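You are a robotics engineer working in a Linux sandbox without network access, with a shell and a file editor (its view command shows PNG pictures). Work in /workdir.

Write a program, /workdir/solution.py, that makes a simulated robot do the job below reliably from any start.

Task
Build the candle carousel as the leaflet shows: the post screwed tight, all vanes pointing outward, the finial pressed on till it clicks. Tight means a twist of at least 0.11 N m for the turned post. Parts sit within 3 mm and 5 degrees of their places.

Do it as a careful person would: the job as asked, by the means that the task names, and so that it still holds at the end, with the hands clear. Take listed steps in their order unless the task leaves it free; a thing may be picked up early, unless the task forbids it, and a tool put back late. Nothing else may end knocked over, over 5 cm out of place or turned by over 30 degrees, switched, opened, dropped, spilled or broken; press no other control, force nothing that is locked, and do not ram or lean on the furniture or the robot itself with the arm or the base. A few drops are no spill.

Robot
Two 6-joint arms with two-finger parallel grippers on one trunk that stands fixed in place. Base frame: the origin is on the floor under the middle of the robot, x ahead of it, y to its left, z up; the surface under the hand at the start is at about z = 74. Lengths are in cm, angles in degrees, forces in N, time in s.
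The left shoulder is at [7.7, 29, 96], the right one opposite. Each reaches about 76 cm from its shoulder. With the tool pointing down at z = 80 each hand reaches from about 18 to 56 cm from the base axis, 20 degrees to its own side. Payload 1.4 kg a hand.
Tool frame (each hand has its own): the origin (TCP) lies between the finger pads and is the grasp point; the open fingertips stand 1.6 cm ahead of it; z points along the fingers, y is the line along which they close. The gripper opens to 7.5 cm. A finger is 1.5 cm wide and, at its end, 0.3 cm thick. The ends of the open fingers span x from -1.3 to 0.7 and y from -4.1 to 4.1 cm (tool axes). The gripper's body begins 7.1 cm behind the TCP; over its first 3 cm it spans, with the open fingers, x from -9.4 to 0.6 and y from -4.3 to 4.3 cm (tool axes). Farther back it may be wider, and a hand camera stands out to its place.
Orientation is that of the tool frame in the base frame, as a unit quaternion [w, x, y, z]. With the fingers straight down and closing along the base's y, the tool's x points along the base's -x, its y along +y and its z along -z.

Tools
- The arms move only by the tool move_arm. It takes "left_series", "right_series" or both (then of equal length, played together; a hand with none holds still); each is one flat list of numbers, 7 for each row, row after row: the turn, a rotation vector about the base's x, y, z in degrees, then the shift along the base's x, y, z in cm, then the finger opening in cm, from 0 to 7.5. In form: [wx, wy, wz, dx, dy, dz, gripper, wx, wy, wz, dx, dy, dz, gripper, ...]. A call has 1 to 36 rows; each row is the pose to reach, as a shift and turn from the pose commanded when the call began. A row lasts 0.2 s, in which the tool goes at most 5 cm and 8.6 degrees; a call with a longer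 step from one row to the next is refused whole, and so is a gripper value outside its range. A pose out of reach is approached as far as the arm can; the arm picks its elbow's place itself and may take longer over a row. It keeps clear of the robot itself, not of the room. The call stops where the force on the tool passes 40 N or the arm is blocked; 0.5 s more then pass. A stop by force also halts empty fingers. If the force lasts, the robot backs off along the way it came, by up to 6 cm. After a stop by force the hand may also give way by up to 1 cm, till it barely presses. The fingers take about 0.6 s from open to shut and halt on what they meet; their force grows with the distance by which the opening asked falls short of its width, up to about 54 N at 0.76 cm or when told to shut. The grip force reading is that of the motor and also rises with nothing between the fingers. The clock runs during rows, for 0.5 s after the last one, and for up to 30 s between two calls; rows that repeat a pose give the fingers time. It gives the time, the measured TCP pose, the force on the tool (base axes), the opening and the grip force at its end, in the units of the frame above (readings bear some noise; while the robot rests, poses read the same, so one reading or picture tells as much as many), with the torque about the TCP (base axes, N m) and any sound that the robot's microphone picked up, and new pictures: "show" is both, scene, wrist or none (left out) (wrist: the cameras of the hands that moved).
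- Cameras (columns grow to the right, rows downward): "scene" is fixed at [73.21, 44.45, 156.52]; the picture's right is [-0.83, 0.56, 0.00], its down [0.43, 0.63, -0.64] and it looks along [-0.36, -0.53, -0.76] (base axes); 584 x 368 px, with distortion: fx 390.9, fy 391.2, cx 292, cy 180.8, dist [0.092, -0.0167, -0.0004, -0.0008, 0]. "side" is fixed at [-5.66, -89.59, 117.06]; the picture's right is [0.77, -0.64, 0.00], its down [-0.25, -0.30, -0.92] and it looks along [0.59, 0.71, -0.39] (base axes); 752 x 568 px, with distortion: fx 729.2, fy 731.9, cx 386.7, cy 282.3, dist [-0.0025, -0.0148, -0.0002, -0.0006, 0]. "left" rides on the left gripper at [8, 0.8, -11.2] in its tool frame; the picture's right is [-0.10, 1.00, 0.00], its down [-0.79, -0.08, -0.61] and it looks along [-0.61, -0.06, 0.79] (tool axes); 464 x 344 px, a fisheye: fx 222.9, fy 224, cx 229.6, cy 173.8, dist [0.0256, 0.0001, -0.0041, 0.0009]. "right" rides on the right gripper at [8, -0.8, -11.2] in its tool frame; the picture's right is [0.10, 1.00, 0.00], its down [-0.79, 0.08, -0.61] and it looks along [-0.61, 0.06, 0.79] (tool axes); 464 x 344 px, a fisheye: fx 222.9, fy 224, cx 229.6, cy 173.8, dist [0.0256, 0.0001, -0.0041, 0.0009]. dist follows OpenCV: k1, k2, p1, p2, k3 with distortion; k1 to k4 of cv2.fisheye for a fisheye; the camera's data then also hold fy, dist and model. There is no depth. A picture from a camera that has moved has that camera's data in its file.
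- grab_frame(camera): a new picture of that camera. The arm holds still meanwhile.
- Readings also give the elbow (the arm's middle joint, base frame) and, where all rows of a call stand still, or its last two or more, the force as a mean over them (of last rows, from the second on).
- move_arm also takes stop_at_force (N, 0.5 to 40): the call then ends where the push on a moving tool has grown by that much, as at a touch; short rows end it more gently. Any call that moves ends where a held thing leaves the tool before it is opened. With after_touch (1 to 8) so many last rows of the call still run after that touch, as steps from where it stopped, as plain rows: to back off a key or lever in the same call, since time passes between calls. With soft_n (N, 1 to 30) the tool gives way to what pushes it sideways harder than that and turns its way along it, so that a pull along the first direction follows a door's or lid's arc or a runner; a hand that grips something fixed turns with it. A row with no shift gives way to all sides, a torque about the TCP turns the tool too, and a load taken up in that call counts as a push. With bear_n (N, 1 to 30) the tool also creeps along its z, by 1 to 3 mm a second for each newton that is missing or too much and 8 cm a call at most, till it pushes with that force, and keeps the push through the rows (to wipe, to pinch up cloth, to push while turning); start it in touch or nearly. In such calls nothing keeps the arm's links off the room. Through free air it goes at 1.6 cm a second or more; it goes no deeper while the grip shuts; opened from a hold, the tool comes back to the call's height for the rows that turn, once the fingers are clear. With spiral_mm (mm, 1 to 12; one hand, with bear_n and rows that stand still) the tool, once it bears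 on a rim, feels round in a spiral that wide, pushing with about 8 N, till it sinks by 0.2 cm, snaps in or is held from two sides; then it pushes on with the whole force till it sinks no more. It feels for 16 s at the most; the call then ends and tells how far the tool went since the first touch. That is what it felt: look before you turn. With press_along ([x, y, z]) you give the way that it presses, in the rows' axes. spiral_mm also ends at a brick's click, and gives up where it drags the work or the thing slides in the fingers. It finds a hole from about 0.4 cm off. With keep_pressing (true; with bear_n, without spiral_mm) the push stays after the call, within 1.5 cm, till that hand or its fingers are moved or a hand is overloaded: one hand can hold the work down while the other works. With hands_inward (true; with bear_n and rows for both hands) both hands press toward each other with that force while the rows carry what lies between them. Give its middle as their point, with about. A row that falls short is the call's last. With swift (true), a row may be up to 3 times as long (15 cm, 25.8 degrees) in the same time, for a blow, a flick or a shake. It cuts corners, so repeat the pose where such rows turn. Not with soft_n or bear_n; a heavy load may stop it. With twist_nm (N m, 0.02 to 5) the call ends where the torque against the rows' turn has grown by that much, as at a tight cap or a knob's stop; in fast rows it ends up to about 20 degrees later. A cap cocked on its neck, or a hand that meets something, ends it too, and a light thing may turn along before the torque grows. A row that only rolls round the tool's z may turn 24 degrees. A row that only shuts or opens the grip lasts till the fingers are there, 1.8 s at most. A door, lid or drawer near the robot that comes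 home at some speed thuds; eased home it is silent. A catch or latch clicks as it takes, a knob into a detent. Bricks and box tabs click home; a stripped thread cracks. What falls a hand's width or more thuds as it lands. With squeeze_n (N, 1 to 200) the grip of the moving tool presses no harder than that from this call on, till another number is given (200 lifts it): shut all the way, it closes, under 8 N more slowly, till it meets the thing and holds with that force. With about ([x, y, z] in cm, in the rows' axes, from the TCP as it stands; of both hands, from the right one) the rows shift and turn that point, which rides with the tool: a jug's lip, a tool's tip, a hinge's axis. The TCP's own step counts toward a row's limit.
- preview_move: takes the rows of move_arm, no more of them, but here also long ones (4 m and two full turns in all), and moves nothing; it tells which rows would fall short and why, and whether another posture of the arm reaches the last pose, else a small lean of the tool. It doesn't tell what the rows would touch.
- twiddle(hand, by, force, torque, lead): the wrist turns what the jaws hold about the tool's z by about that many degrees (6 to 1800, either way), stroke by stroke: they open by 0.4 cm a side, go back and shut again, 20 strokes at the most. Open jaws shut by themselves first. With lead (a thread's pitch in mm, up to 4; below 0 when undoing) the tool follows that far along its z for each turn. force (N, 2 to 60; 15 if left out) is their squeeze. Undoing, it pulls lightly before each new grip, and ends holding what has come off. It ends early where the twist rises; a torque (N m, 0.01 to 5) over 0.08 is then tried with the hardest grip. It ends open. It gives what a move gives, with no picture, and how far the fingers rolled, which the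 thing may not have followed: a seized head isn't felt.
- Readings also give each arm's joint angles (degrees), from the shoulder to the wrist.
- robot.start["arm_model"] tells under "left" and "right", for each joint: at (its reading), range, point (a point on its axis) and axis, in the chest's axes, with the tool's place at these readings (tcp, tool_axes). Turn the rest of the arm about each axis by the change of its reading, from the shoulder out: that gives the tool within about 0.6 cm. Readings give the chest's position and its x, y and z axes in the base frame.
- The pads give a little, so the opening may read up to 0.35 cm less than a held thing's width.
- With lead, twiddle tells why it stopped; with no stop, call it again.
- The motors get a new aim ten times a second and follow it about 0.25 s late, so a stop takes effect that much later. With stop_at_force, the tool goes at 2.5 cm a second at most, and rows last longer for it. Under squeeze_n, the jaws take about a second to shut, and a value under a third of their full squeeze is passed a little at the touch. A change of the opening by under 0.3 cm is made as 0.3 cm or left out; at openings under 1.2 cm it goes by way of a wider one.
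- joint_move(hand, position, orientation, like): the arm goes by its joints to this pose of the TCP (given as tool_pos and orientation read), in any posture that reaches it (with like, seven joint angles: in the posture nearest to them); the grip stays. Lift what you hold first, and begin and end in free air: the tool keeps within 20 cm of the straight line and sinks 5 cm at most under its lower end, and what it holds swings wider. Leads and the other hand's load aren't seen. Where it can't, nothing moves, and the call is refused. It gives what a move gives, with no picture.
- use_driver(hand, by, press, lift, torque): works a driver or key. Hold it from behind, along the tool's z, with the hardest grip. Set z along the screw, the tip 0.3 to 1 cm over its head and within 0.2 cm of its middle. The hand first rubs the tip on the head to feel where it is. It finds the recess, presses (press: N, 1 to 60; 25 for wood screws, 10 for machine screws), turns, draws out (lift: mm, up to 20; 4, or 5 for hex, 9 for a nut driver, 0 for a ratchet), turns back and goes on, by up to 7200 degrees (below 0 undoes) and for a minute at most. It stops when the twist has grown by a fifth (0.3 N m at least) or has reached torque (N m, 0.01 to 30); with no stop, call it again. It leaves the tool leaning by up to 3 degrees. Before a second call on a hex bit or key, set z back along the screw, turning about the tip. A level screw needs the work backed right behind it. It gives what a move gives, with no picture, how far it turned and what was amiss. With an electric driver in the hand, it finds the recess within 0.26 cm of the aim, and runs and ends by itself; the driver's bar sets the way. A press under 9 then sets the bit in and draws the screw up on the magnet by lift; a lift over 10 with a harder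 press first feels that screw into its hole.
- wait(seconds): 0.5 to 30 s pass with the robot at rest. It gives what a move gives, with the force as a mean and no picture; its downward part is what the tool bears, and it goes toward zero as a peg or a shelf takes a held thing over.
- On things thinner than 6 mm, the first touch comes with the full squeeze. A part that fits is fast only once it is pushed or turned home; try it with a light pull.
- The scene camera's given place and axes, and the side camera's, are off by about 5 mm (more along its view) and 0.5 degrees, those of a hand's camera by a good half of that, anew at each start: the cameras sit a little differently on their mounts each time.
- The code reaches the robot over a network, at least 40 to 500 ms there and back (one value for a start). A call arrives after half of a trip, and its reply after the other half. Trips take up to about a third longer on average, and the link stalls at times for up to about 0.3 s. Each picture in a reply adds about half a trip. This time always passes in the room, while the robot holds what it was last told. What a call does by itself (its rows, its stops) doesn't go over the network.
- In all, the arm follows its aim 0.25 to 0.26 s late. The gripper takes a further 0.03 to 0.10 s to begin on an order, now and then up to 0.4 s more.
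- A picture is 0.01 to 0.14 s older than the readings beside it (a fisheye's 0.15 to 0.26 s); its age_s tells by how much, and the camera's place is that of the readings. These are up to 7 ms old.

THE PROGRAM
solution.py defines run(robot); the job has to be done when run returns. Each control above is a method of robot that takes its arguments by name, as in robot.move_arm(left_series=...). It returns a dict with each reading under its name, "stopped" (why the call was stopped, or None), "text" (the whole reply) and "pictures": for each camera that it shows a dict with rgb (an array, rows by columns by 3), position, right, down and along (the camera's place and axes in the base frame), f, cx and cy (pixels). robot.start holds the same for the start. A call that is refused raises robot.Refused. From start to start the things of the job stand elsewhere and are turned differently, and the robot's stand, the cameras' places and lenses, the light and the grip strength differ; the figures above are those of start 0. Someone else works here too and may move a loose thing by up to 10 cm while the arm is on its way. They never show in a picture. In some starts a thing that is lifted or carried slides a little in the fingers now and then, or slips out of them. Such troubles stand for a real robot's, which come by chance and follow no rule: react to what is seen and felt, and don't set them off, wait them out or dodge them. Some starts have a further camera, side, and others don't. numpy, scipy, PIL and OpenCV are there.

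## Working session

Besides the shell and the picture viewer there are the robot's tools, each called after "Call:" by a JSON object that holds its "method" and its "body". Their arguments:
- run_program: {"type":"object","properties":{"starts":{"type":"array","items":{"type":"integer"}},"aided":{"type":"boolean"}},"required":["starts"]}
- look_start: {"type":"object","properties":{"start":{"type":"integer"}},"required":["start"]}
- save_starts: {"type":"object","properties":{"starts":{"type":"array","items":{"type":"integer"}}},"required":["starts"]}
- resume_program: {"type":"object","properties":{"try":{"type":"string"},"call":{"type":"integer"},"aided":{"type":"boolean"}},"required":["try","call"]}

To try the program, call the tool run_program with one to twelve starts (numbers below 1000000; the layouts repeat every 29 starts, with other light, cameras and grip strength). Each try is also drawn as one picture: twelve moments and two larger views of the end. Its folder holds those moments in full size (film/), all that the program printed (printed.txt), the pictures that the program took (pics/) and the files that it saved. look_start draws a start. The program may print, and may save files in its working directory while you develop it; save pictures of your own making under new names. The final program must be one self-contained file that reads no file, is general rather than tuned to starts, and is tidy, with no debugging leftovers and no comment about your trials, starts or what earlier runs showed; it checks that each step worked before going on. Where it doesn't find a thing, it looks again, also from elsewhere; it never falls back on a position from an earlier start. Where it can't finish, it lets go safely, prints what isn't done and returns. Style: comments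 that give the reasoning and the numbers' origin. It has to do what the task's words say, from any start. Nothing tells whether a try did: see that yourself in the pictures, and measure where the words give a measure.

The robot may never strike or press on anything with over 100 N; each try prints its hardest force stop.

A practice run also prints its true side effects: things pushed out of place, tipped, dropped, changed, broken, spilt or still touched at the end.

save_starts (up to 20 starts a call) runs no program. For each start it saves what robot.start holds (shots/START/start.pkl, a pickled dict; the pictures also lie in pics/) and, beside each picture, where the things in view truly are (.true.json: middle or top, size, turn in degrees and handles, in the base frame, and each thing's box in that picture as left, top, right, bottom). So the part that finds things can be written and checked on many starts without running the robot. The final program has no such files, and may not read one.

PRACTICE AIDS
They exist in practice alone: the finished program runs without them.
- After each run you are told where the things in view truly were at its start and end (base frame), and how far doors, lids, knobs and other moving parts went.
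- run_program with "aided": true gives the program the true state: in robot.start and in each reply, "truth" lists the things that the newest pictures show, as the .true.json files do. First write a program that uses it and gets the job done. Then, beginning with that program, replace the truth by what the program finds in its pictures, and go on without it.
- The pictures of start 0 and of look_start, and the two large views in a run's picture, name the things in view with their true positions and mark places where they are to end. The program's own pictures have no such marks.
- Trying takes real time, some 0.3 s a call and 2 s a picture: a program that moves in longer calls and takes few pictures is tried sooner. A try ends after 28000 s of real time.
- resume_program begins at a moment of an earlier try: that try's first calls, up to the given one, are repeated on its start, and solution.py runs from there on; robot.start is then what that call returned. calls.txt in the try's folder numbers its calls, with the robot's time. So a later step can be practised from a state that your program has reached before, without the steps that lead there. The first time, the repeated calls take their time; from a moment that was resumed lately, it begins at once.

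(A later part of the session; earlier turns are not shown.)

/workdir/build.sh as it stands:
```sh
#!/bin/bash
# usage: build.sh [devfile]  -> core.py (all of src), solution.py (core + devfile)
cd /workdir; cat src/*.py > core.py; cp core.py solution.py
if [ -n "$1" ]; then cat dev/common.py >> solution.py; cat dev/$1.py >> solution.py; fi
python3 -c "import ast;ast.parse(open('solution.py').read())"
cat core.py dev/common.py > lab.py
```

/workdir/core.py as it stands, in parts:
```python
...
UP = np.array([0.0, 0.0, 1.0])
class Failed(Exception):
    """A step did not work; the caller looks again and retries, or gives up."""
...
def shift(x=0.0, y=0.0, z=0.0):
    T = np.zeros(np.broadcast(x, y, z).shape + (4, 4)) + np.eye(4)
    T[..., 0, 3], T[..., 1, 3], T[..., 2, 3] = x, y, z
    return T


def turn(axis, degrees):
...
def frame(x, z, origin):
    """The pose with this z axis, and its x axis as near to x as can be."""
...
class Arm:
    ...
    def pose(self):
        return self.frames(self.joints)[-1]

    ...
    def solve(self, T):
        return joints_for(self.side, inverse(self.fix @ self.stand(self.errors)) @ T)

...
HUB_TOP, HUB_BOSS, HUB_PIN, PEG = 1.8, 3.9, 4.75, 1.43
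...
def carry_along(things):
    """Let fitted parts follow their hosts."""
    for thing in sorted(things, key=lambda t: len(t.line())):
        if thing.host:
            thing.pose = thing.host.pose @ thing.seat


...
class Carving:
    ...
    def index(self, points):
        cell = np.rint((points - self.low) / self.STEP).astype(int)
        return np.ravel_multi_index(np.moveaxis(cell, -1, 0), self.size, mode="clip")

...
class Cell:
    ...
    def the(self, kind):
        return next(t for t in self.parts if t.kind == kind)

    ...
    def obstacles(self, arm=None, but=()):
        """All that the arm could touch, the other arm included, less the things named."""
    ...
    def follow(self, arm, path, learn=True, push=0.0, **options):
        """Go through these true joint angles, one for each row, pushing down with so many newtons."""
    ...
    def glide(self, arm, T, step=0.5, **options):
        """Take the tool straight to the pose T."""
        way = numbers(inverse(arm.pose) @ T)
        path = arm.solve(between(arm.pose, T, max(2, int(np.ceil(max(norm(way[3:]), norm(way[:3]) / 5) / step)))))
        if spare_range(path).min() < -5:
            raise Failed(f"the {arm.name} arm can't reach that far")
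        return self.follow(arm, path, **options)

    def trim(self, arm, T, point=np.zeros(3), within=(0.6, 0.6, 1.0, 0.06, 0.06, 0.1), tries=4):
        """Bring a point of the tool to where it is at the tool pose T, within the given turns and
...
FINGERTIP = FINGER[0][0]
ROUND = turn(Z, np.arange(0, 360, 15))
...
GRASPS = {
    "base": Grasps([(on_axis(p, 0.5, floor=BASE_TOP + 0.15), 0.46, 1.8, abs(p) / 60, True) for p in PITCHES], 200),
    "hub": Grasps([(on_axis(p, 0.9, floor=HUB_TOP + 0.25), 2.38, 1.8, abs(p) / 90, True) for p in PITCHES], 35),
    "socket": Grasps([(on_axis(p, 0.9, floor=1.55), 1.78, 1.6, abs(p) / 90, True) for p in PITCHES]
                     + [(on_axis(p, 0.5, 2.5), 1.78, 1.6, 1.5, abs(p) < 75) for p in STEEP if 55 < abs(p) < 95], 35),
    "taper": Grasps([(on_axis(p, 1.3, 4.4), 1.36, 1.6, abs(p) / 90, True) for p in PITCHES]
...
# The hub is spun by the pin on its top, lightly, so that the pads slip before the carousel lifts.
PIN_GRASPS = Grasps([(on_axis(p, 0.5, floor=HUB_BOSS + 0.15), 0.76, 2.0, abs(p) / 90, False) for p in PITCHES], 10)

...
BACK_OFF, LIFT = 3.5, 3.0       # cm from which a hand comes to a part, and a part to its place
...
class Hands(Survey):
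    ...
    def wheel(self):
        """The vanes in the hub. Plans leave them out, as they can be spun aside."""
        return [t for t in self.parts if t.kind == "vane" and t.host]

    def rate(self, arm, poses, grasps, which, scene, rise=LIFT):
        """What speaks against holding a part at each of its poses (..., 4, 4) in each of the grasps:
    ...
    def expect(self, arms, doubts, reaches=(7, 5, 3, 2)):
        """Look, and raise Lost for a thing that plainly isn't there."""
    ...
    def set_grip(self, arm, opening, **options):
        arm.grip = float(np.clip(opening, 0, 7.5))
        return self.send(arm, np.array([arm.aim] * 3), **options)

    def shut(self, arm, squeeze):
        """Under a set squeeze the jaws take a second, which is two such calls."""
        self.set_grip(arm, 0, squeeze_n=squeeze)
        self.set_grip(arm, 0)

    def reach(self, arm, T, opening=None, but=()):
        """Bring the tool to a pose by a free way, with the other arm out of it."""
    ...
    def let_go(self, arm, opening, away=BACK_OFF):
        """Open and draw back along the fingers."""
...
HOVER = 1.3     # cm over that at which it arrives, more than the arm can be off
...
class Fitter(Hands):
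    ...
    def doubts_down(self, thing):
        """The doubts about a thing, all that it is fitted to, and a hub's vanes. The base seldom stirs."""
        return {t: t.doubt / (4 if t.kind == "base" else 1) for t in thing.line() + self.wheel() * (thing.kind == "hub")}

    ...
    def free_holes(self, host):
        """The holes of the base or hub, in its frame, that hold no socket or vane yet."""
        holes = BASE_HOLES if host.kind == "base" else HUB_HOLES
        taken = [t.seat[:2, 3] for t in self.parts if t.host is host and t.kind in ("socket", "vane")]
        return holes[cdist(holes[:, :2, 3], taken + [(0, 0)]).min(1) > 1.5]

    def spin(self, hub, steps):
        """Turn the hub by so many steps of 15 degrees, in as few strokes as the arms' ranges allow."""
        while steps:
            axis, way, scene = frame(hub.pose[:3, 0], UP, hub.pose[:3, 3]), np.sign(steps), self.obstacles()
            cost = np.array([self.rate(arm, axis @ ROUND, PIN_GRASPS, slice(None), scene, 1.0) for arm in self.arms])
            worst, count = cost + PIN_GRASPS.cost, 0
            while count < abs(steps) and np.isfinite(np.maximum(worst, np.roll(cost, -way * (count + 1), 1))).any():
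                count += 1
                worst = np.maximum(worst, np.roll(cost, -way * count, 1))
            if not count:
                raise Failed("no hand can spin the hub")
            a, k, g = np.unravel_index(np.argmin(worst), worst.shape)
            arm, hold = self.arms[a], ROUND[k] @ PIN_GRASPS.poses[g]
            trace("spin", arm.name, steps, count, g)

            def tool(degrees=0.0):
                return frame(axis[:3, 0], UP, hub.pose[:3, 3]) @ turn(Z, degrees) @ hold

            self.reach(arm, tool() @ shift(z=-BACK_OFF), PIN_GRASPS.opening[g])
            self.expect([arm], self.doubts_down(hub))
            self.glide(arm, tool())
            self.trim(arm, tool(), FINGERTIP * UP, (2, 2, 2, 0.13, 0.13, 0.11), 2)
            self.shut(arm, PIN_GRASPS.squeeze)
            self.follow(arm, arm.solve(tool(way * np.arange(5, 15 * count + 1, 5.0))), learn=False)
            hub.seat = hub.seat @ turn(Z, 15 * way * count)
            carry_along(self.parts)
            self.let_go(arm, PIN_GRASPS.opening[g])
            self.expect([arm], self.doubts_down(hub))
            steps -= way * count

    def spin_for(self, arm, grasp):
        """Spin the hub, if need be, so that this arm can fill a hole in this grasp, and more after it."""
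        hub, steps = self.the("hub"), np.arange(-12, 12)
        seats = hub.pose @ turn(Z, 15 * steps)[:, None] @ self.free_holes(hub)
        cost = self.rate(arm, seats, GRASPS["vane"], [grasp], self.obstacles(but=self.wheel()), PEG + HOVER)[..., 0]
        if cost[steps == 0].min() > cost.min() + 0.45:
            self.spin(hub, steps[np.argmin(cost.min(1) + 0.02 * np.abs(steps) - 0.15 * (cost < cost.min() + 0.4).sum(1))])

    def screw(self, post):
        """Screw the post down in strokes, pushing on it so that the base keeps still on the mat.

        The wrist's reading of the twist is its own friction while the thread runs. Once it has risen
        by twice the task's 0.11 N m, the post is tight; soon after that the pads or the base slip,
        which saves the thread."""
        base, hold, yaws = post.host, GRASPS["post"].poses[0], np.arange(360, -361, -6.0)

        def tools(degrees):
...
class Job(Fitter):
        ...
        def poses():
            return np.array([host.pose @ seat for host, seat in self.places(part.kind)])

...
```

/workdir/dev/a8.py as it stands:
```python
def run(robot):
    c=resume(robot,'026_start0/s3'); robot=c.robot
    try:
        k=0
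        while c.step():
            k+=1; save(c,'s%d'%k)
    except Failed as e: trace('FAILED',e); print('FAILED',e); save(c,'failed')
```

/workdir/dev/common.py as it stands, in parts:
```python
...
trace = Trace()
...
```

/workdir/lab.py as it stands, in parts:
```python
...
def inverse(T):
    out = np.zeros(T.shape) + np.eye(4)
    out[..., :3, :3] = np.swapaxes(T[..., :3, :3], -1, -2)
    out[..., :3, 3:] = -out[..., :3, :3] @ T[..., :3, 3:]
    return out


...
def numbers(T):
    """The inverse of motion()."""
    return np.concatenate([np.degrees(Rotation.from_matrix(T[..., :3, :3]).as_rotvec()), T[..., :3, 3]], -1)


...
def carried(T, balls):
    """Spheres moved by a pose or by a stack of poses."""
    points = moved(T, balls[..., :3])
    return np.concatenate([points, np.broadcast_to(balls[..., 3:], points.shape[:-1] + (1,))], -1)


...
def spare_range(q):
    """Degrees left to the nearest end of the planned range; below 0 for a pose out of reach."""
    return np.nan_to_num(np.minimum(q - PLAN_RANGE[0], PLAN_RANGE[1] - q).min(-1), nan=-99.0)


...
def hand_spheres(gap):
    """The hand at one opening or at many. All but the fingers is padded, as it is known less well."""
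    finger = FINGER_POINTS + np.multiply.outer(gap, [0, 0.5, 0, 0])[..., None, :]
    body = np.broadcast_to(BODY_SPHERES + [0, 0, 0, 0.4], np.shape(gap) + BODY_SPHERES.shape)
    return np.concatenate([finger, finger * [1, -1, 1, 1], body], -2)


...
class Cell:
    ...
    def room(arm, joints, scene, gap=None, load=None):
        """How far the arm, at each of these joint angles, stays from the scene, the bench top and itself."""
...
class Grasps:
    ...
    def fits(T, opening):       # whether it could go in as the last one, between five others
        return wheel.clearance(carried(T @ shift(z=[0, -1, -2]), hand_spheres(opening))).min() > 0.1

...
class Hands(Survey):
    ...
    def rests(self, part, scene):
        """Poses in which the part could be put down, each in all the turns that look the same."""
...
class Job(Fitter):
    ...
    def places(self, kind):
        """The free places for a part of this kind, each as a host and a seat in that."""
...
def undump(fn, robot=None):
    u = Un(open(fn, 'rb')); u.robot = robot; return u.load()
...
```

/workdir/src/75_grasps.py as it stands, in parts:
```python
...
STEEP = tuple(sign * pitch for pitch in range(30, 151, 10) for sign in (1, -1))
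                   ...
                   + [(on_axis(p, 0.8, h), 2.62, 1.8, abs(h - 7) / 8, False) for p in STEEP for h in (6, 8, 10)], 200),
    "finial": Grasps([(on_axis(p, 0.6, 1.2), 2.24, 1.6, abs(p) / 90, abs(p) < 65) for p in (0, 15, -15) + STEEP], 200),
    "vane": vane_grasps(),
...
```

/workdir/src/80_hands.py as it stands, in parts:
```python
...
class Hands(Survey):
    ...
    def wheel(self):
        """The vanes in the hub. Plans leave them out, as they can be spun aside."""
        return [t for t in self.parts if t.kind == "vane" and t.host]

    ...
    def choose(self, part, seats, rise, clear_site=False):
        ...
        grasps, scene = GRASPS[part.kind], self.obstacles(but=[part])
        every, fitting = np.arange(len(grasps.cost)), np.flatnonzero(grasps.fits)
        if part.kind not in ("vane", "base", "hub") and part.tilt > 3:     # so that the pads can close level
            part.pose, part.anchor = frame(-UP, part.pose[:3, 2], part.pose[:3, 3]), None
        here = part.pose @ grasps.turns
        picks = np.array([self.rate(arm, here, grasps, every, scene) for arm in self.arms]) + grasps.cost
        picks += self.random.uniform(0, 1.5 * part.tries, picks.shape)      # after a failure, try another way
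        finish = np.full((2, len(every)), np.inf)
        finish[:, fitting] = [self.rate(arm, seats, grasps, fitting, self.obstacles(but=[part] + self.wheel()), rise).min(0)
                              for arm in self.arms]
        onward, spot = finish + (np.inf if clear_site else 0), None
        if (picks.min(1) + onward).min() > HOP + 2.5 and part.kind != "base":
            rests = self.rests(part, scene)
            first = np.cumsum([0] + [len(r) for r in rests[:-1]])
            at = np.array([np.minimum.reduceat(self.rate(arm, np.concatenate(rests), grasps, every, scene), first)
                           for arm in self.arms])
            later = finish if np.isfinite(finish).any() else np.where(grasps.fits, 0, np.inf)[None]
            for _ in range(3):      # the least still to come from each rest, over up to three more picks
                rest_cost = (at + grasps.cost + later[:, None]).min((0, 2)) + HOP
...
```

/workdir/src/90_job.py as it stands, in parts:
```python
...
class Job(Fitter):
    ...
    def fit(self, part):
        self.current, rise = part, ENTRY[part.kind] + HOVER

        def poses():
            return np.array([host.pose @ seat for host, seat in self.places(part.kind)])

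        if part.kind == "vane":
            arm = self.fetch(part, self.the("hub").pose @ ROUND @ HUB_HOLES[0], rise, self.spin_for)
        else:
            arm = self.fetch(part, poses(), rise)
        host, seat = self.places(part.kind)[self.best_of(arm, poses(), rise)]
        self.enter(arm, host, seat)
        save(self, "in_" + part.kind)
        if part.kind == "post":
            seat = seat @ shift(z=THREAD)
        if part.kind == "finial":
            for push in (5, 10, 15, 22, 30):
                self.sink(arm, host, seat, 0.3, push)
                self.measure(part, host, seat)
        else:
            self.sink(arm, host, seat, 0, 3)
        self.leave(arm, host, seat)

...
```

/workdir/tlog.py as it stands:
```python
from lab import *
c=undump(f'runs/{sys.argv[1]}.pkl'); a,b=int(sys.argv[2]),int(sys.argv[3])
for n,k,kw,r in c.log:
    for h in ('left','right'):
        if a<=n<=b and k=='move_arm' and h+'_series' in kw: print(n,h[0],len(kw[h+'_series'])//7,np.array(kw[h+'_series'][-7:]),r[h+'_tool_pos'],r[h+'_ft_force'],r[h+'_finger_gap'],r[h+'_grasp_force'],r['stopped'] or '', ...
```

View /workdir/runs/027_start0/film.png

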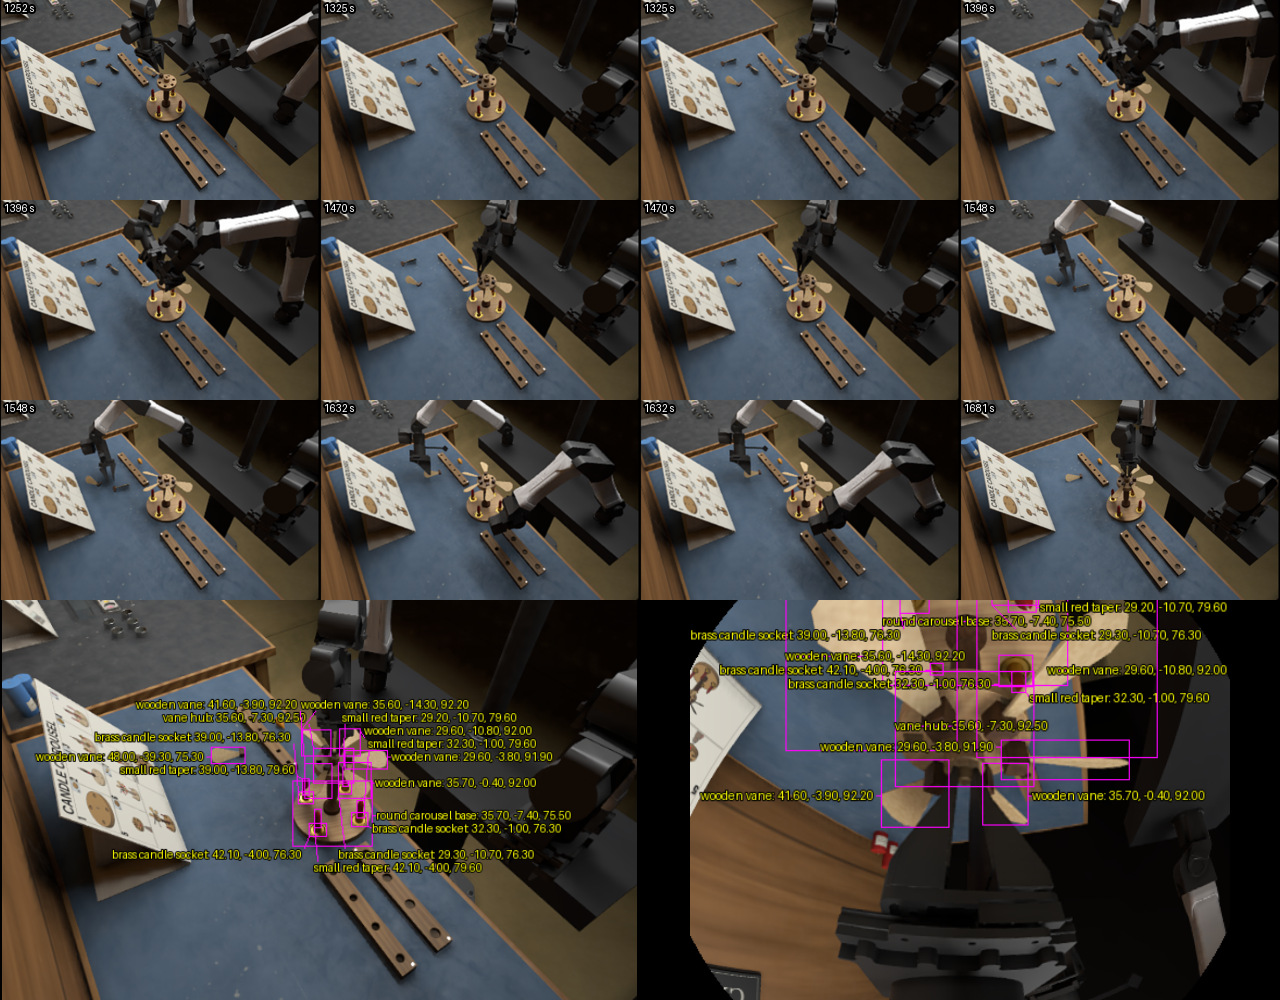

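```bash
cd /workdir; python - <<'E'
p='src/87_turn.py'; s=open(p).read()
a=s.index("    def spin(self"); b=s.index("    def screw(")
s=s[:a]+'''    def spin(self, hub, steps):
        """Turn the hub by so many steps of 15 degrees, or as far toward that as one stroke goes."""
        axis, way, scene = frame(hub.pose[:3, 0], UP, hub.pose[:3, 3]), np.sign(steps), self.obstacles()
        cost = np.array([self.rate(arm, axis @ ROUND, PIN_GRASPS, slice(None), scene, 1.0) for arm in self.arms])
        worst, count = cost + PIN_GRASPS.cost, 0
        while count < abs(steps) and np.isfinite(np.maximum(worst, np.roll(cost, -way * (count + 1), 1))).any():
            count += 1
            worst = np.maximum(worst, np.roll(cost, -way * count, 1))
        if not count:
            raise Failed("no hand can spin the hub")
        a, k, g = np.unravel_index(np.argmin(worst), worst.shape)
        arm, hold = self.arms[a], ROUND[k] @ PIN_GRASPS.poses[g]
        trace("spin", arm.name, steps, count, g)

        def tool(degrees=0.0):
            return frame(axis[:3, 0], UP, hub.pose[:3, 3]) @ turn(Z, degrees) @ hold

        self.reach(arm, tool() @ shift(z=-BACK_OFF), PIN_GRASPS.opening[g])
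        self.expect([arm], self.doubts_down(hub))
        self.glide(arm, tool())
        self.trim(arm, tool(), FINGERTIP * UP, (2, 2, 2, 0.13, 0.13, 0.11), 2)
        self.shut(arm, PIN_GRASPS.squeeze)
        trace("closed", arm.gap)
        self.follow(arm, arm.solve(tool(way * np.arange(5, 15 * count + 1, 5.0))), learn=False)
        hub.seat = hub.seat @ turn(Z, 15 * way * count)
        carry_along(self.parts)
        self.let_go(arm, arm.gap + 1.2)
        self.expect([arm], self.doubts_down(hub), (12, 7, 4, 2))

    def spin_for(self, arm, grasp):
        """Spin the hub, if need be, so that this arm can fill a hole in this grasp, and more after it."""
        hub, steps = self.the("hub"), np.arange(-12, 12)
        for _ in range(3):
            seats = hub.pose @ turn(Z, 15 * steps)[:, None] @ self.free_holes(hub)
            cost = self.rate(arm, seats, GRASPS["vane"], [grasp], self.obstacles(but=self.wheel()), PEG + HOVER)[..., 0]
            if cost[steps == 0].min() <= cost.min() + 0.45:
                return
            self.spin(hub, steps[np.argmin(cost.min(1) + 0.02 * np.abs(steps) - 0.15 * (cost < cost.min() + 0.4).sum(1))])

'''+s[b:]
open(p,'w').write(s)
p='src/75_grasps.py'; s=open(p).read()
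s=s.replace("floor=HUB_BOSS + 0.15), 0.76","floor=HUB_BOSS + 0.33), 0.76"); open(p,'w').write(s)
p='src/80_hands.py'; s=open(p).read()
s=s.replace('''        self.set_grip(arm, 0, squeeze_n=squeeze)
        self.set_grip(arm, 0)
''','''        for _ in range(2):
            with suppress(Stopped):     # the pads may slip off an edge as they close; the opening will tell
                self.set_grip(arm, 0, squeeze_n=squeeze)
''')
open(p,'w').write(s)
E
head -20 src/10_geometry.py; sed -i "s#026_start0/s3#027_start0/s1#" dev/a8.py; sed -i '0,/^import cv2/s//from contextlib import suppress\n\nimport cv2/' src/10_geometry.py; ./build.sh a8; head -12 core.py
```

```text
import cv2
import numpy as np
from scipy import ndimage
from scipy.sparse.csgraph import dijkstra
from scipy.spatial import ConvexHull
from scipy.spatial.distance import cdist
from scipy.spatial.transform import Rotation

TABLE = 74.0    # height of the bench, from the task; the calibration refers the arms to it
X, Y, Z = range(3)
UP = np.array([0.0, 0.0, 1.0])


class Failed(Exception):
    """A step did not work; the caller looks again and retries, or gives up."""


class Stopped(Failed):
    """The robot ended a move early."""

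from contextlib import suppress

import cv2
import numpy as np
from scipy import ndimage
from scipy.sparse.csgraph import dijkstra
from scipy.spatial import ConvexHull
from scipy.spatial.distance import cdist
from scipy.spatial.transform import Rotation

TABLE = 74.0    # height of the bench, from the task; the calibration refers the arms to it
X, Y, Z = range(3)
```

Call:
{"method": "resume_program", "body": {"try": "027_start0", "call": 856, "aided": true}}

```text
start 0: the program ran to its end; ended at 1753 s after 81 calls; force stops 0; side effects: car finial is still touched; picture: runs/028_start0/film.png
truly, at the start (base frame, cm): round carousel base middle [52.4, -12.8, 75.5], turned -4.0 degrees; brass candle socket middle [62.7, 5.5, 75.6], turned 167.0 degrees; small red taper middle [45.4, 28.8, 78.0], turned -90.0 degrees; brass candle socket middle [30.1, -2.5, 75.6], turned 57.0 degrees; small red taper middle [45.4, 21.6, 78.0], turned -90.0 degrees; brass candle socket middle [40.7, 13.4, 75.6], turned -101.0 degrees; small red taper middle [45.4, 14.4, 78.0], turned -90.0 degrees; brass candle socket middle [30.1, -10.2, 75.6], turned 79.0 degrees; small red taper middle [45.4, 7.2, 78.0], turned -90.0 degrees; vane hub middle [53.3, -29.1, 76.4], turned -92.0 degrees; wooden vane middle [34.6, -17.0, 75.3], turned 81.0 degrees; wooden vane middle [33.6, -53.1, 75.8], turned -33.0 degrees; wooden vane middle [45.7, -45.8, 75.3], turned 100.0 degrees; wooden vane middle [29.6, -32.0, 75.3], turned -76.0 degrees; wooden vane middle [58.4, -42.2, 75.3], turned -62.0 degrees; wooden vane middle [54.3, -58.1, 75.3], turned 164.0 degrees
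truly, at the end (base frame, cm): round carousel base middle [35.6, -7.4, 75.5], turned 163.0 degrees; brass candle socket middle [29.2, -10.7, 76.3], turned 164.0 degrees; small red taper middle [29.2, -10.7, 79.6], turned -53.0 degrees; brass candle socket middle [42.0, -4.0, 76.3], turned 103.0 degrees; small red taper middle [42.0, -4.0, 79.6], turned -122.0 degrees; brass candle socket middle [32.3, -1.0, 76.3], turned 140.0 degrees; small red taper middle [39.0, -13.8, 79.6], turned -62.0 degrees; brass candle socket middle [39.0, -13.8, 76.3], turned 6.0 degrees; small red taper middle [32.2, -1.0, 79.6], turned -78.0 degrees; vane hub middle [35.6, -7.3, 92.4], turned -139.0 degrees; wooden vane middle [36.9, -14.2, 92.1], turned -79.0 degrees; wooden vane middle [30.4, -11.9, 92.1], turned -139.0 degrees; wooden vane middle [34.3, -0.5, 92.1], turned 101.0 degrees; wooden vane middle [29.1, -5.0, 92.1], turned 161.0 degrees; wooden vane middle [42.2, -9.6, 92.1], turned -19.0 degrees; wooden vane middle [40.9, -2.8, 92.1], turned 41.0 degrees
FAILED the finial can't be brought to its place as it is held
```

```bash
cd /workdir; grep -v " look .*hub" runs/028_start0/trace.txt | cut -c1-170; cat > t43.py <<'E'
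from lab import *
c=undump('runs/028_start0/failed.pkl'); arm=[a for a in c.arms if a.held][0]; p=arm.held; g=GRASPS['finial']
print(arm.grasp,numbers(p.in_hand@g.poses[arm.grasp]),g.fits[arm.grasp])
poses=np.array([h.pose@s for h,s in c.places('finial')])
for name,ih in(('held',p.in_hand),('plan',inverse(g.poses[arm.grasp]))):
  q=arm.solve(poses@inverse(ih)); print(name,spare_range(q))
  ok=spare_range(q)>-3; print(c.room(arm,q[ok],c.obstacles(but=[p]),g.opening[arm.grasp]),c.room(arm,q[ok],c.obstacles(but=[p]+c.wheel()),g.opening[arm.grasp]))
E
OMP_NUM_THREADS=1 python t43.py
```

```text
[856 73s] pick vane right 38 [ 58.6 -42.4  75.1] 42
[858 79s] look vane 0.7 [ 0.1  -0.01 -0.04]
[860 81s] guessed vane 0.55 33 22
[860 81s] look vane 0.55 [-0.03 -0.   -0.01]
[864 85s] closed 0.9 0.13 [ 0.93  0.29 -0.24  0.01  0.01  0.09]
[866 87s] look vane 0.76 [-0.11 -0.04  0.12]
[866 87s] put vane [ 44.8 -38.4  74.7] 83
[868 90s] look vane 0.74 [-0.01 -0.02 -0.03]
[870 93s] down [-0.27 -0.31 -1.12  0.53  0.15 -0.15]
[874 97s] look vane 0.68 [-0.03  0.   -0.  ]
[874 97s] spin right 11 10 4
[881 110s] closed 0.68
[885 127s] pick vane right 64 [ 48.9 -39.7  75.3] 23
[887 130s] look vane 0.83 [-0.07 -0.06  0.16]
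[889 131s] look vane 0.86 [ 0.01 -0.03  0.02]
[894 135s] closed 1.3 1.3 [-0.03  0.71  0.26  0.01  0.05  0.02]
[896 137s] look vane 0.81 [ 0.04 -0.06 -0.05]
[898 147s] watch [-6.18 10.36 14.3 ]
[900 148s] off [-0.14 -0.28  2.54] [-1.22 -0.34 -0.08] grip [ 0.01  0.93  0.29  0.11  0.01 -0.01]
[901 150s] trim 0.8613503135838307
[903 151s] off [-0.01  0.01  1.68] [-0.03  0.31 -0.4 ] grip [-0.02 -0.02  0.09  0.    0.   -0.  ]
[906 158s] guessed vane 0.39 321 364
[906 158s] off [ 0.02 -0.06  1.25] [ 1.47 -1.26 -5.43] grip [-0.02 -0.05  0.06  0.    0.   -0.  ]
[909 165s] off [-0.15  0.08  2.43] [-0.63  1.13 -1.53] grip [ 0.28 -0.07  0.04 -0.02  0.    0.05]
[913 170s] trim 1.4423731685514696
[915 172s] off [ 0.04 -0.03  1.61] [-0.31  0.83 -0.8 ] grip [-0.01  0.02  0.03 -0.    0.   -0.  ]
[918 175s] off [ 0.04 -0.05  0.98] [ 0.21 -0.51 -0.36] grip [-0.04  0.    0.   -0.    0.   -0.01]
[918 175s] SAVED in_vane 918
[920 182s] sink 3 [-0.07 -0.09 -0.1   0.07 -0.03 -0.02] [-1.4, 0.5, 7.4] 
[925 192s] left [-1.66  0.87 -0.91 -0.01  0.03  0.12]
[925 192s] SAVED s1 925
[925 192s] pick finial right 9 [ 29.9 -42.4  75.1] 42
[928 197s] look finial 0.8 [ 0.01  0.1  -0.05]
[930 199s] look finial 0.82 [-0.03  0.02  0.02]
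[935 203s] closed 1.0 2.15 [-0.61 -0.44  1.39 -0.14  0.15  0.01]
[937 205s] look finial 0.67 [0.06 0.01 0.01]
[937 205s] FAILED the finial can't be brought to its place as it is held
[937 205s] SAVED failed 937
9 [-155.22    2.9    89.94    1.     -0.03    1.43] True
held [  8.08 -19.48 -40.84 -57.24 -68.27 -52.83 -33.18  -6.35  15.61   2.6  -19.49 -40.51 -99.   -99.   -99.   -99.   -99.   -99.   -99.   -99.   -99.   -24.65  -3.52  18.15]
[-1.72 -1.78 -1.35 -1.62] [0.69 0.72 0.69 0.72]
plan [-99.   -99.   -99.   -99.   -99.   -99.   -99.   -99.   -99.   -25.22  -4.27  18.07   6.5  -21.35 -42.84 -59.23 -66.4  -51.18 -31.89  -5.47  15.38   3.14 -19.24 -40.34]
[-1.61 -1.77 -1.88 -1.47] [0.74 0.75 0.74 0.75]
```

```bash
cd /workdir; python - <<'E'
p='src/80_hands.py'; s=open(p).read()
s=s.replace('''        finish[:, fitting] = [self.rate(arm, seats, grasps, fitting, self.obstacles(but=[part] + self.wheel()), rise).min(0)
                              for arm in self.arms]
''','''        at_seat = self.obstacles(but=[part] + self.wheel()) if part.kind == "vane" else scene
        finish[:, fitting] = [self.rate(arm, seats, grasps, fitting, at_seat, rise).min(0) for arm in self.arms]
''')
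s=s.replace('"""The vanes in the hub. Plans leave them out, as they can be spun aside."""','"""The vanes in the hub. Plans for the next one leave them out, as they can be spun aside."""')
open(p,'w').write(s)
p='src/75_grasps.py'; s=open(p).read()
s=s.replace("abs(p) / 90, abs(p) < 65) for p in (0, 15, -15) + STEEP]","abs(p) / 90, abs(p) < 35) for p in (0, 15, -15) + STEEP]"); open(p,'w').write(s)
E
sed -i "s#027_start0/s1#028_start0/s1#" dev/a8.py; ./build.sh a8
```

```text
(no output)
```

Call:
{"method": "resume_program", "body": {"try": "028_start0", "call": 925, "aided": true}}

```text
start 0: the program ran to its end; ended at 1730 s after 0 calls; force stops 0; side effects: none; picture: runs/029_start0/film.png
truly, at the start (base frame, cm): round carousel base middle [52.4, -12.8, 75.5], turned -4.0 degrees; brass candle socket middle [62.7, 5.5, 75.6], turned 167.0 degrees; small red taper middle [45.4, 28.8, 78.0], turned -90.0 degrees; brass candle socket middle [30.1, -2.5, 75.6], turned 57.0 degrees; small red taper middle [45.4, 21.6, 78.0], turned -90.0 degrees; brass candle socket middle [40.7, 13.4, 75.6], turned -101.0 degrees; small red taper middle [45.4, 14.4, 78.0], turned -90.0 degrees; brass candle socket middle [30.1, -10.2, 75.6], turned 79.0 degrees; small red taper middle [45.4, 7.2, 78.0], turned -90.0 degrees; vane hub middle [53.3, -29.1, 76.4], turned -92.0 degrees; wooden vane middle [34.6, -17.0, 75.3], turned 81.0 degrees; wooden vane middle [33.6, -53.1, 75.8], turned -33.0 degrees; wooden vane middle [45.7, -45.8, 75.3], turned 100.0 degrees; wooden vane middle [29.6, -32.0, 75.3], turned -76.0 degrees; wooden vane middle [58.4, -42.2, 75.3], turned -62.0 degrees; wooden vane middle [54.3, -58.1, 75.3], turned 164.0 degrees
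truly, at the end (base frame, cm): round carousel base middle [35.6, -7.4, 75.5], turned 163.0 degrees; brass candle socket middle [29.2, -10.7, 76.3], turned 164.0 degrees; small red taper middle [29.2, -10.7, 79.6], turned -53.0 degrees; brass candle socket middle [42.0, -4.0, 76.3], turned 103.0 degrees; small red taper middle [42.0, -4.0, 79.6], turned -122.0 degrees; brass candle socket middle [32.3, -1.0, 76.3], turned 140.0 degrees; small red taper middle [39.0, -13.8, 79.6], turned -62.0 degrees; brass candle socket middle [39.0, -13.8, 76.3], turned 6.0 degrees; small red taper middle [32.2, -1.0, 79.6], turned -78.0 degrees; vane hub middle [35.6, -7.3, 92.4], turned -139.0 degrees; wooden vane middle [36.9, -14.2, 92.1], turned -79.0 degrees; wooden vane middle [30.4, -11.9, 92.1], turned -139.0 degrees; wooden vane middle [34.3, -0.5, 92.1], turned 101.0 degrees; wooden vane middle [29.1, -5.0, 92.1], turned 161.0 degrees; wooden vane middle [42.2, -9.6, 92.1], turned -19.0 degrees; wooden vane middle [40.9, -2.8, 92.1], turned 41.0 degrees
FAILED no way was found to take the finial
```

```bash
cd /workdir; cat > t44.py <<'E'
from lab import *
c=undump('runs/028_start0/s1.pkl'); p=c.the('finial'); g=GRASPS['finial']; print(p.pose,p.tilt)
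pit=(0, 15, -15) + STEEP
sc=c.obstacles(but=[p]); every=np.arange(len(g.cost))
p.pose=frame(-UP,p.pose[:3,2],p.pose[:3,3])
def show(name,cost): print(name,[(pit[k],round(float(v),1)) for k,v in enumerate(cost) if np.isfinite(v)])
seats=np.array([h.pose@s for h,s in c.places('finial')])
for a in c.arms:
    show(a.name+' here',c.rate(a,p.pose@g.turns,g,every,sc).min(0)); show(a.name+' seat',c.rate(a,seats,g,every,sc,2.1).min(0))
for r in c.rests(p,sc)[:6]:
    for a in c.arms: show(f'{a.name} rest {r[0,:3,3]}',c.rate(a,r,g,every,sc).min(0))
for pp in (0,30,60,70,-60,-70,-80):
    T=g.poses[pit.index(pp)]; b=carried(T,hand_spheres(3.8)); print(pp,(b[:,2]-b[:,3]).min())
E
OMP_NUM_THREADS=1 python t44.py
```

```text
[[ -0.06  -1.     0.04  29.81]
 [ -0.2    0.05   0.98 -44.31]
 [ -0.98   0.05  -0.2   75.51]
 [  0.     0.     0.     1.  ]] 101.63706357275062
left here []
left seat [(30, 1.0), (-30, 0.5), (40, 1.0), (-40, 0.4), (-50, 0.4), (-60, 0.5), (-70, 0.6), (-80, 1.1)]
right here [(60, 1.3), (70, 1.1), (80, 0.8), (-80, 1.3), (90, 0.6), (-90, 1.2), (100, 0.4), (-100, 1.3), (110, 0.4), (120, 0.4), (130, 0.5)]
right seat [(0, 2.0), (15, 0.7), (-15, 0.6), (30, 0.6), (-30, 0.5), (40, 0.6), (-40, 0.4), (-50, 0.5), (-60, 0.5), (-70, 0.9)]
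left rest [43.99 38.58 74.  ] [(0, 0.3), (15, 0.4), (-15, 0.5), (30, 1.0), (-30, 0.5), (-40, 0.5), (-50, 1.0)]
right rest [43.99 38.58 74.  ] []
left rest [41.   47.58 74.  ] [(0, 0.5), (15, 0.8), (-15, 0.5), (30, 1.0), (-30, 0.6), (-40, 0.8), (-50, 1.6)]
right rest [41.   47.58 74.  ] []
left rest [33.5  50.59 74.  ] [(0, 0.8), (15, 0.7), (30, 0.9), (-30, 0.8), (-40, 0.8), (-50, 1.5)]
right rest [33.5  50.59 74.  ] []
left rest [ 45.42 -30.42  74.  ] []
right rest [ 45.42 -30.42  74.  ] [(0, 0.3), (15, 0.4), (-15, 0.5), (30, 0.5), (-30, 0.5), (-40, 0.5)]
left rest [ 30.39 -61.91  74.  ] []
right rest [ 30.39 -61.91  74.  ] [(0, 0.4), (15, 0.5), (-15, 0.5), (30, 0.8), (-30, 0.6), (-40, 0.7), (-50, 1.3)]
left rest [ 45.41 -39.42  74.  ] []
right rest [ 45.41 -39.42  74.  ] [(0, 0.4), (15, 0.4), (-15, 0.5), (30, 0.6), (-30, 0.5), (-40, 0.5), (-50, 1.4)]
0 0.6000000000006
30 0.33038475773055653
60 -3.926408311022267
70 -5.818015322327623
-60 -2.439805770646096
-70 -4.987561458282848
-80 -7.432387805198485
```

```bash
cd /workdir; sed -i 's/abs(p) \/ 90, abs(p) < 35) for p in (0, 15, -15) + STEEP\]/abs(p) \/ 90, abs(p) < 85) for p in (0, 15, -15) + STEEP]/' src/75_grasps.py
sed -i 's/for push in (5, 10, 15, 22, 30):/for push in (3, 6, 10, 15, 22):/' src/90_job.py; ./build.sh a8
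```

```text
(no output)
```

Call:
{"method": "resume_program", "body": {"try": "028_start0", "call": 925, "aided": true}}

```text
start 0: the program ran to its end; ended at 1854 s after 75 calls; force stops 0; side effects: none; picture: runs/030_start0/film.png
truly, at the start (base frame, cm): round carousel base middle [52.4, -12.8, 75.5], turned -4.0 degrees; brass candle socket middle [62.7, 5.5, 75.6], turned 167.0 degrees; small red taper middle [45.4, 28.8, 78.0], turned -90.0 degrees; brass candle socket middle [30.1, -2.5, 75.6], turned 57.0 degrees; small red taper middle [45.4, 21.6, 78.0], turned -90.0 degrees; brass candle socket middle [40.7, 13.4, 75.6], turned -101.0 degrees; small red taper middle [45.4, 14.4, 78.0], turned -90.0 degrees; brass candle socket middle [30.1, -10.2, 75.6], turned 79.0 degrees; small red taper middle [45.4, 7.2, 78.0], turned -90.0 degrees; vane hub middle [53.3, -29.1, 76.4], turned -92.0 degrees; wooden vane middle [34.6, -17.0, 75.3], turned 81.0 degrees; wooden vane middle [33.6, -53.1, 75.8], turned -33.0 degrees; wooden vane middle [45.7, -45.8, 75.3], turned 100.0 degrees; wooden vane middle [29.6, -32.0, 75.3], turned -76.0 degrees; wooden vane middle [58.4, -42.2, 75.3], turned -62.0 degrees; wooden vane middle [54.3, -58.1, 75.3], turned 164.0 degrees
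truly, at the end (base frame, cm): round carousel base middle [35.6, -7.4, 75.5], turned 163.0 degrees; brass candle socket middle [29.2, -10.7, 76.3], turned 164.0 degrees; small red taper middle [29.2, -10.7, 79.6], turned -53.0 degrees; brass candle socket middle [42.0, -4.0, 76.3], turned 103.0 degrees; small red taper middle [42.0, -4.0, 79.6], turned -122.0 degrees; brass candle socket middle [32.3, -1.0, 76.3], turned 140.0 degrees; small red taper middle [39.0, -13.8, 79.6], turned -62.0 degrees; brass candle socket middle [39.0, -13.8, 76.3], turned 6.0 degrees; small red taper middle [32.2, -1.0, 79.6], turned -78.0 degrees; vane hub middle [35.6, -7.3, 92.4], turned -139.0 degrees; wooden vane middle [37.0, -14.2, 92.1], turned -79.0 degrees; wooden vane middle [30.4, -11.9, 92.1], turned -139.0 degrees; wooden vane middle [34.3, -0.5, 92.1], turned 101.0 degrees; wooden vane middle [29.1, -5.1, 92.1], turned 161.0 degrees; wooden vane middle [42.2, -9.6, 92.1], turned -19.0 degrees; wooden vane middle [40.9, -2.8, 92.1], turned 41.0 degrees
```

```bash
cd /workdir; grep -v " look .*hub" runs/030_start0/trace.txt | cut -c1-200; python tlog.py 030_start0/s1 970 1000 1
```

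```text
[925 1s] pick finial right 15 [ 29.9 -42.4  75.1] 12
[928 6s] look finial 0.88 [ 0.03  0.01 -0.08]
[930 7s] look finial 0.89 [0.01 0.03 0.02]
[935 11s] closed 0.9 2.21 [-0.25  0.06 -0.21  0.05 -0.08  0.1 ]
[937 13s] look finial 0.78 [ 0.   -0.01 -0.  ]
[937 13s] put finial [ 47.3 -28.5  75.5] 101
[939 18s] look finial 0.83 [ 0.17 -0.15  0.07]
[941 20s] down [-0.25  0.07 -0.16 -0.04 -0.03 -0.08]
[945 23s] look finial 0.9 [0.   0.1  0.01]
[945 24s] pick finial right 12 [ 46.9 -30.3  75.1] 31
[948 28s] look finial 0.88 [-0.05 -0.05 -0.14]
[950 30s] look finial 0.79 [0.06 0.03 0.02]
[954 33s] closed 0.2 2.21 [-0.54 -0.05  0.    0.01  0.15  0.02]
[956 35s] look finial 0.71 [-0.04 -0.08 -0.05]
[960 53s] watch [ 7.7  13.97  2.89]
[962 55s] off [-0.23 -0.36  1.74] [-1.17  1.47  1.12] grip [-1.26  1.47 -2.29 -0.    0.   -0.14]
[964 57s] trim 0.5936918580679684
[966 58s] off [0.   0.06 1.12] [0.1  0.38 0.37] grip [-0.01  0.02 -0.   -0.    0.   -0.  ]
[969 61s] trim 0.6650505917854351
[971 63s] off [-0.01 -0.05  1.3 ] [ 0.31 -0.11  0.57] grip [-0.   -0.03  0.04 -0.   -0.   -0.  ]
[974 69s] off [ 0.08 -0.03  0.34] [ 0.3  -0.56 -0.22] grip [-0.    0.02  0.04 -0.   -0.    0.  ]
[974 69s] SAVED in_finial 974
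[976 75s] sink 3 [-0.66  0.57  0.17  0.1  -0.17  0.1 ] [-2.1, -6.2, -0.2] 
[978 77s] off [ 0.05 -0.07  0.18] [-1.43  0.14  0.56] grip [ 0.01 -0.01 -0.01  0.   -0.    0.  ]
[980 83s] sink 6 [ 0.03  0.51  0.28  0.11  0.1  -0.01] [-5.6, -5.0, 6.5] 
[982 85s] off [ 0.07 -0.01  0.1 ] [0.5  0.04 0.24] grip [ 0.02  0.05  0.    0.   -0.    0.  ]
[984 92s] sink 10 [-1.34  0.74  0.18 -0.1   0.1  -0.06] [-0.5, -3.9, 9.1] heard: snap
[986 94s] off [ 0.04 -0.02  0.03] [-0.45  1.05 -0.06] grip [ 0.02  0.08  0.01  0.01 -0.    0.01]
[988 100s] sink 15 [-0.55  0.37  0.5  -0.2  -0.19 -0.12] [4.0, 4.8, 12.3] 
[990 102s] off [ 0.03 -0.03  0.06] [-0.2   0.91  0.18] grip [ 0.02  0.    0.01  0.   -0.    0.  ]
[992 108s] OUT OF REACH [ 59.24   1.96 143.09  10.19 138.05  37.62]
[993 110s] sink 22 [-1.1   0.37  0.14  0.05  0.1  -0.08] [0.7, -3.9, 14.6] right hand out of reach, approached as far as the arm can: row 4 (row 4: the arm would meet the robot's body; short by 3.4 cm
[995 112s] off [ 0.05 -0.01  0.02] [-0.73  0.65 -0.14] grip [ 0.01 -0.01  0.02  0.   -0.    0.  ]
[1000 119s] left [ 0.66 -0.78  0.04  0.05  0.01  0.08]
[1000 119s] SAVED s1 1000
972 r 8 [ 1.65 -1.12 -0.56  0.23  0.42 -0.5   0.  ] [35.19, -7.17, 95.95] [0.3, -1.8, 3.4] 2.21 53.5  
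975 r 3 [2.95 0.2  0.7  0.6  0.29 1.78 0.  ] [35.42, -7.32, 95.96] [0.1, 1.0, -4.7] 2.21 53.9  
976 r 3 [-6.86  2.84  1.47 -0.83 -0.28 -2.33  0.  ] [35.22, -7.24, 95.71] [-2.1, -6.2, -0.2] 2.21 53.8  
979 r 4 [ 4.33 -2.78 -2.26 -0.07 -0.57  1.3   0.  ] [35.1, -7.36, 95.84] [4.6, 5.6, -0.4] 2.21 54.3  
980 r 3 [-2.3   6.1   2.61 -0.08  0.24 -3.1   0.  ] [35.45, -7.23, 95.57] [-5.6, -5.0, 6.5] 2.21 54.4  
983 r 3 [ 2.89 -5.39 -2.55  0.79  0.72  3.18  0.  ] [35.36, -7.16, 95.75] [-2.3, -6.9, -1.1] 2.21 54.3  
984 r 3 [-9.92  9.94  3.57 -2.47 -1.84 -5.28  0.  ] [35.17, -6.98, 95.42] [-0.5, -3.9, 9.1] 2.21 54.3  heard: snap
987 r 3 [  8.75 -11.17  -2.73   2.06   1.41   5.45   0.  ] [35.14, -7.05, 95.66] [4.0, 4.8, 1.3] 2.21 54.4  
988 r 5 [-13.07  16.02   7.25  -4.06  -2.69  -7.89   0.  ] [34.87, -7.1, 95.29] [4.0, 4.8, 12.3] 2.21 54.3  
991 r 5 [ 12.99 -16.38  -6.57   3.78   2.6    7.79   0.  ] [34.98, -7.19, 95.69] [5.7, 5.1, -1.0] 2.21 54.3  
992 r 5 [-20.27  22.28   6.41  -5.59  -4.51 -10.58   0.  ] [34.9, -6.99, 95.11] [0.7, -3.9, 14.6] 2.21 54.1  right hand out of reach, approached as far as the arm can: row 4 (row 4: the arm would meet the robo
996 r 3 [0. 0. 0. 0. 0. 0. 0.] [35.07, -7.05, 95.61] [0.0, -0.8, 1.3] 2.21 54.2  
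997 r 3 [0.   0.   0.   0.   0.   0.   3.84] [35.08, -7.08, 95.6] [-0.2, 0.9, 2.6] 3.79 0.0  
998 r 8 [ 2.35 -1.83 -0.97 -3.22  0.4   2.89  3.84] [31.68, -6.89, 96.82] [1.6, -2.3, -4.4] 3.79 0.1  
```

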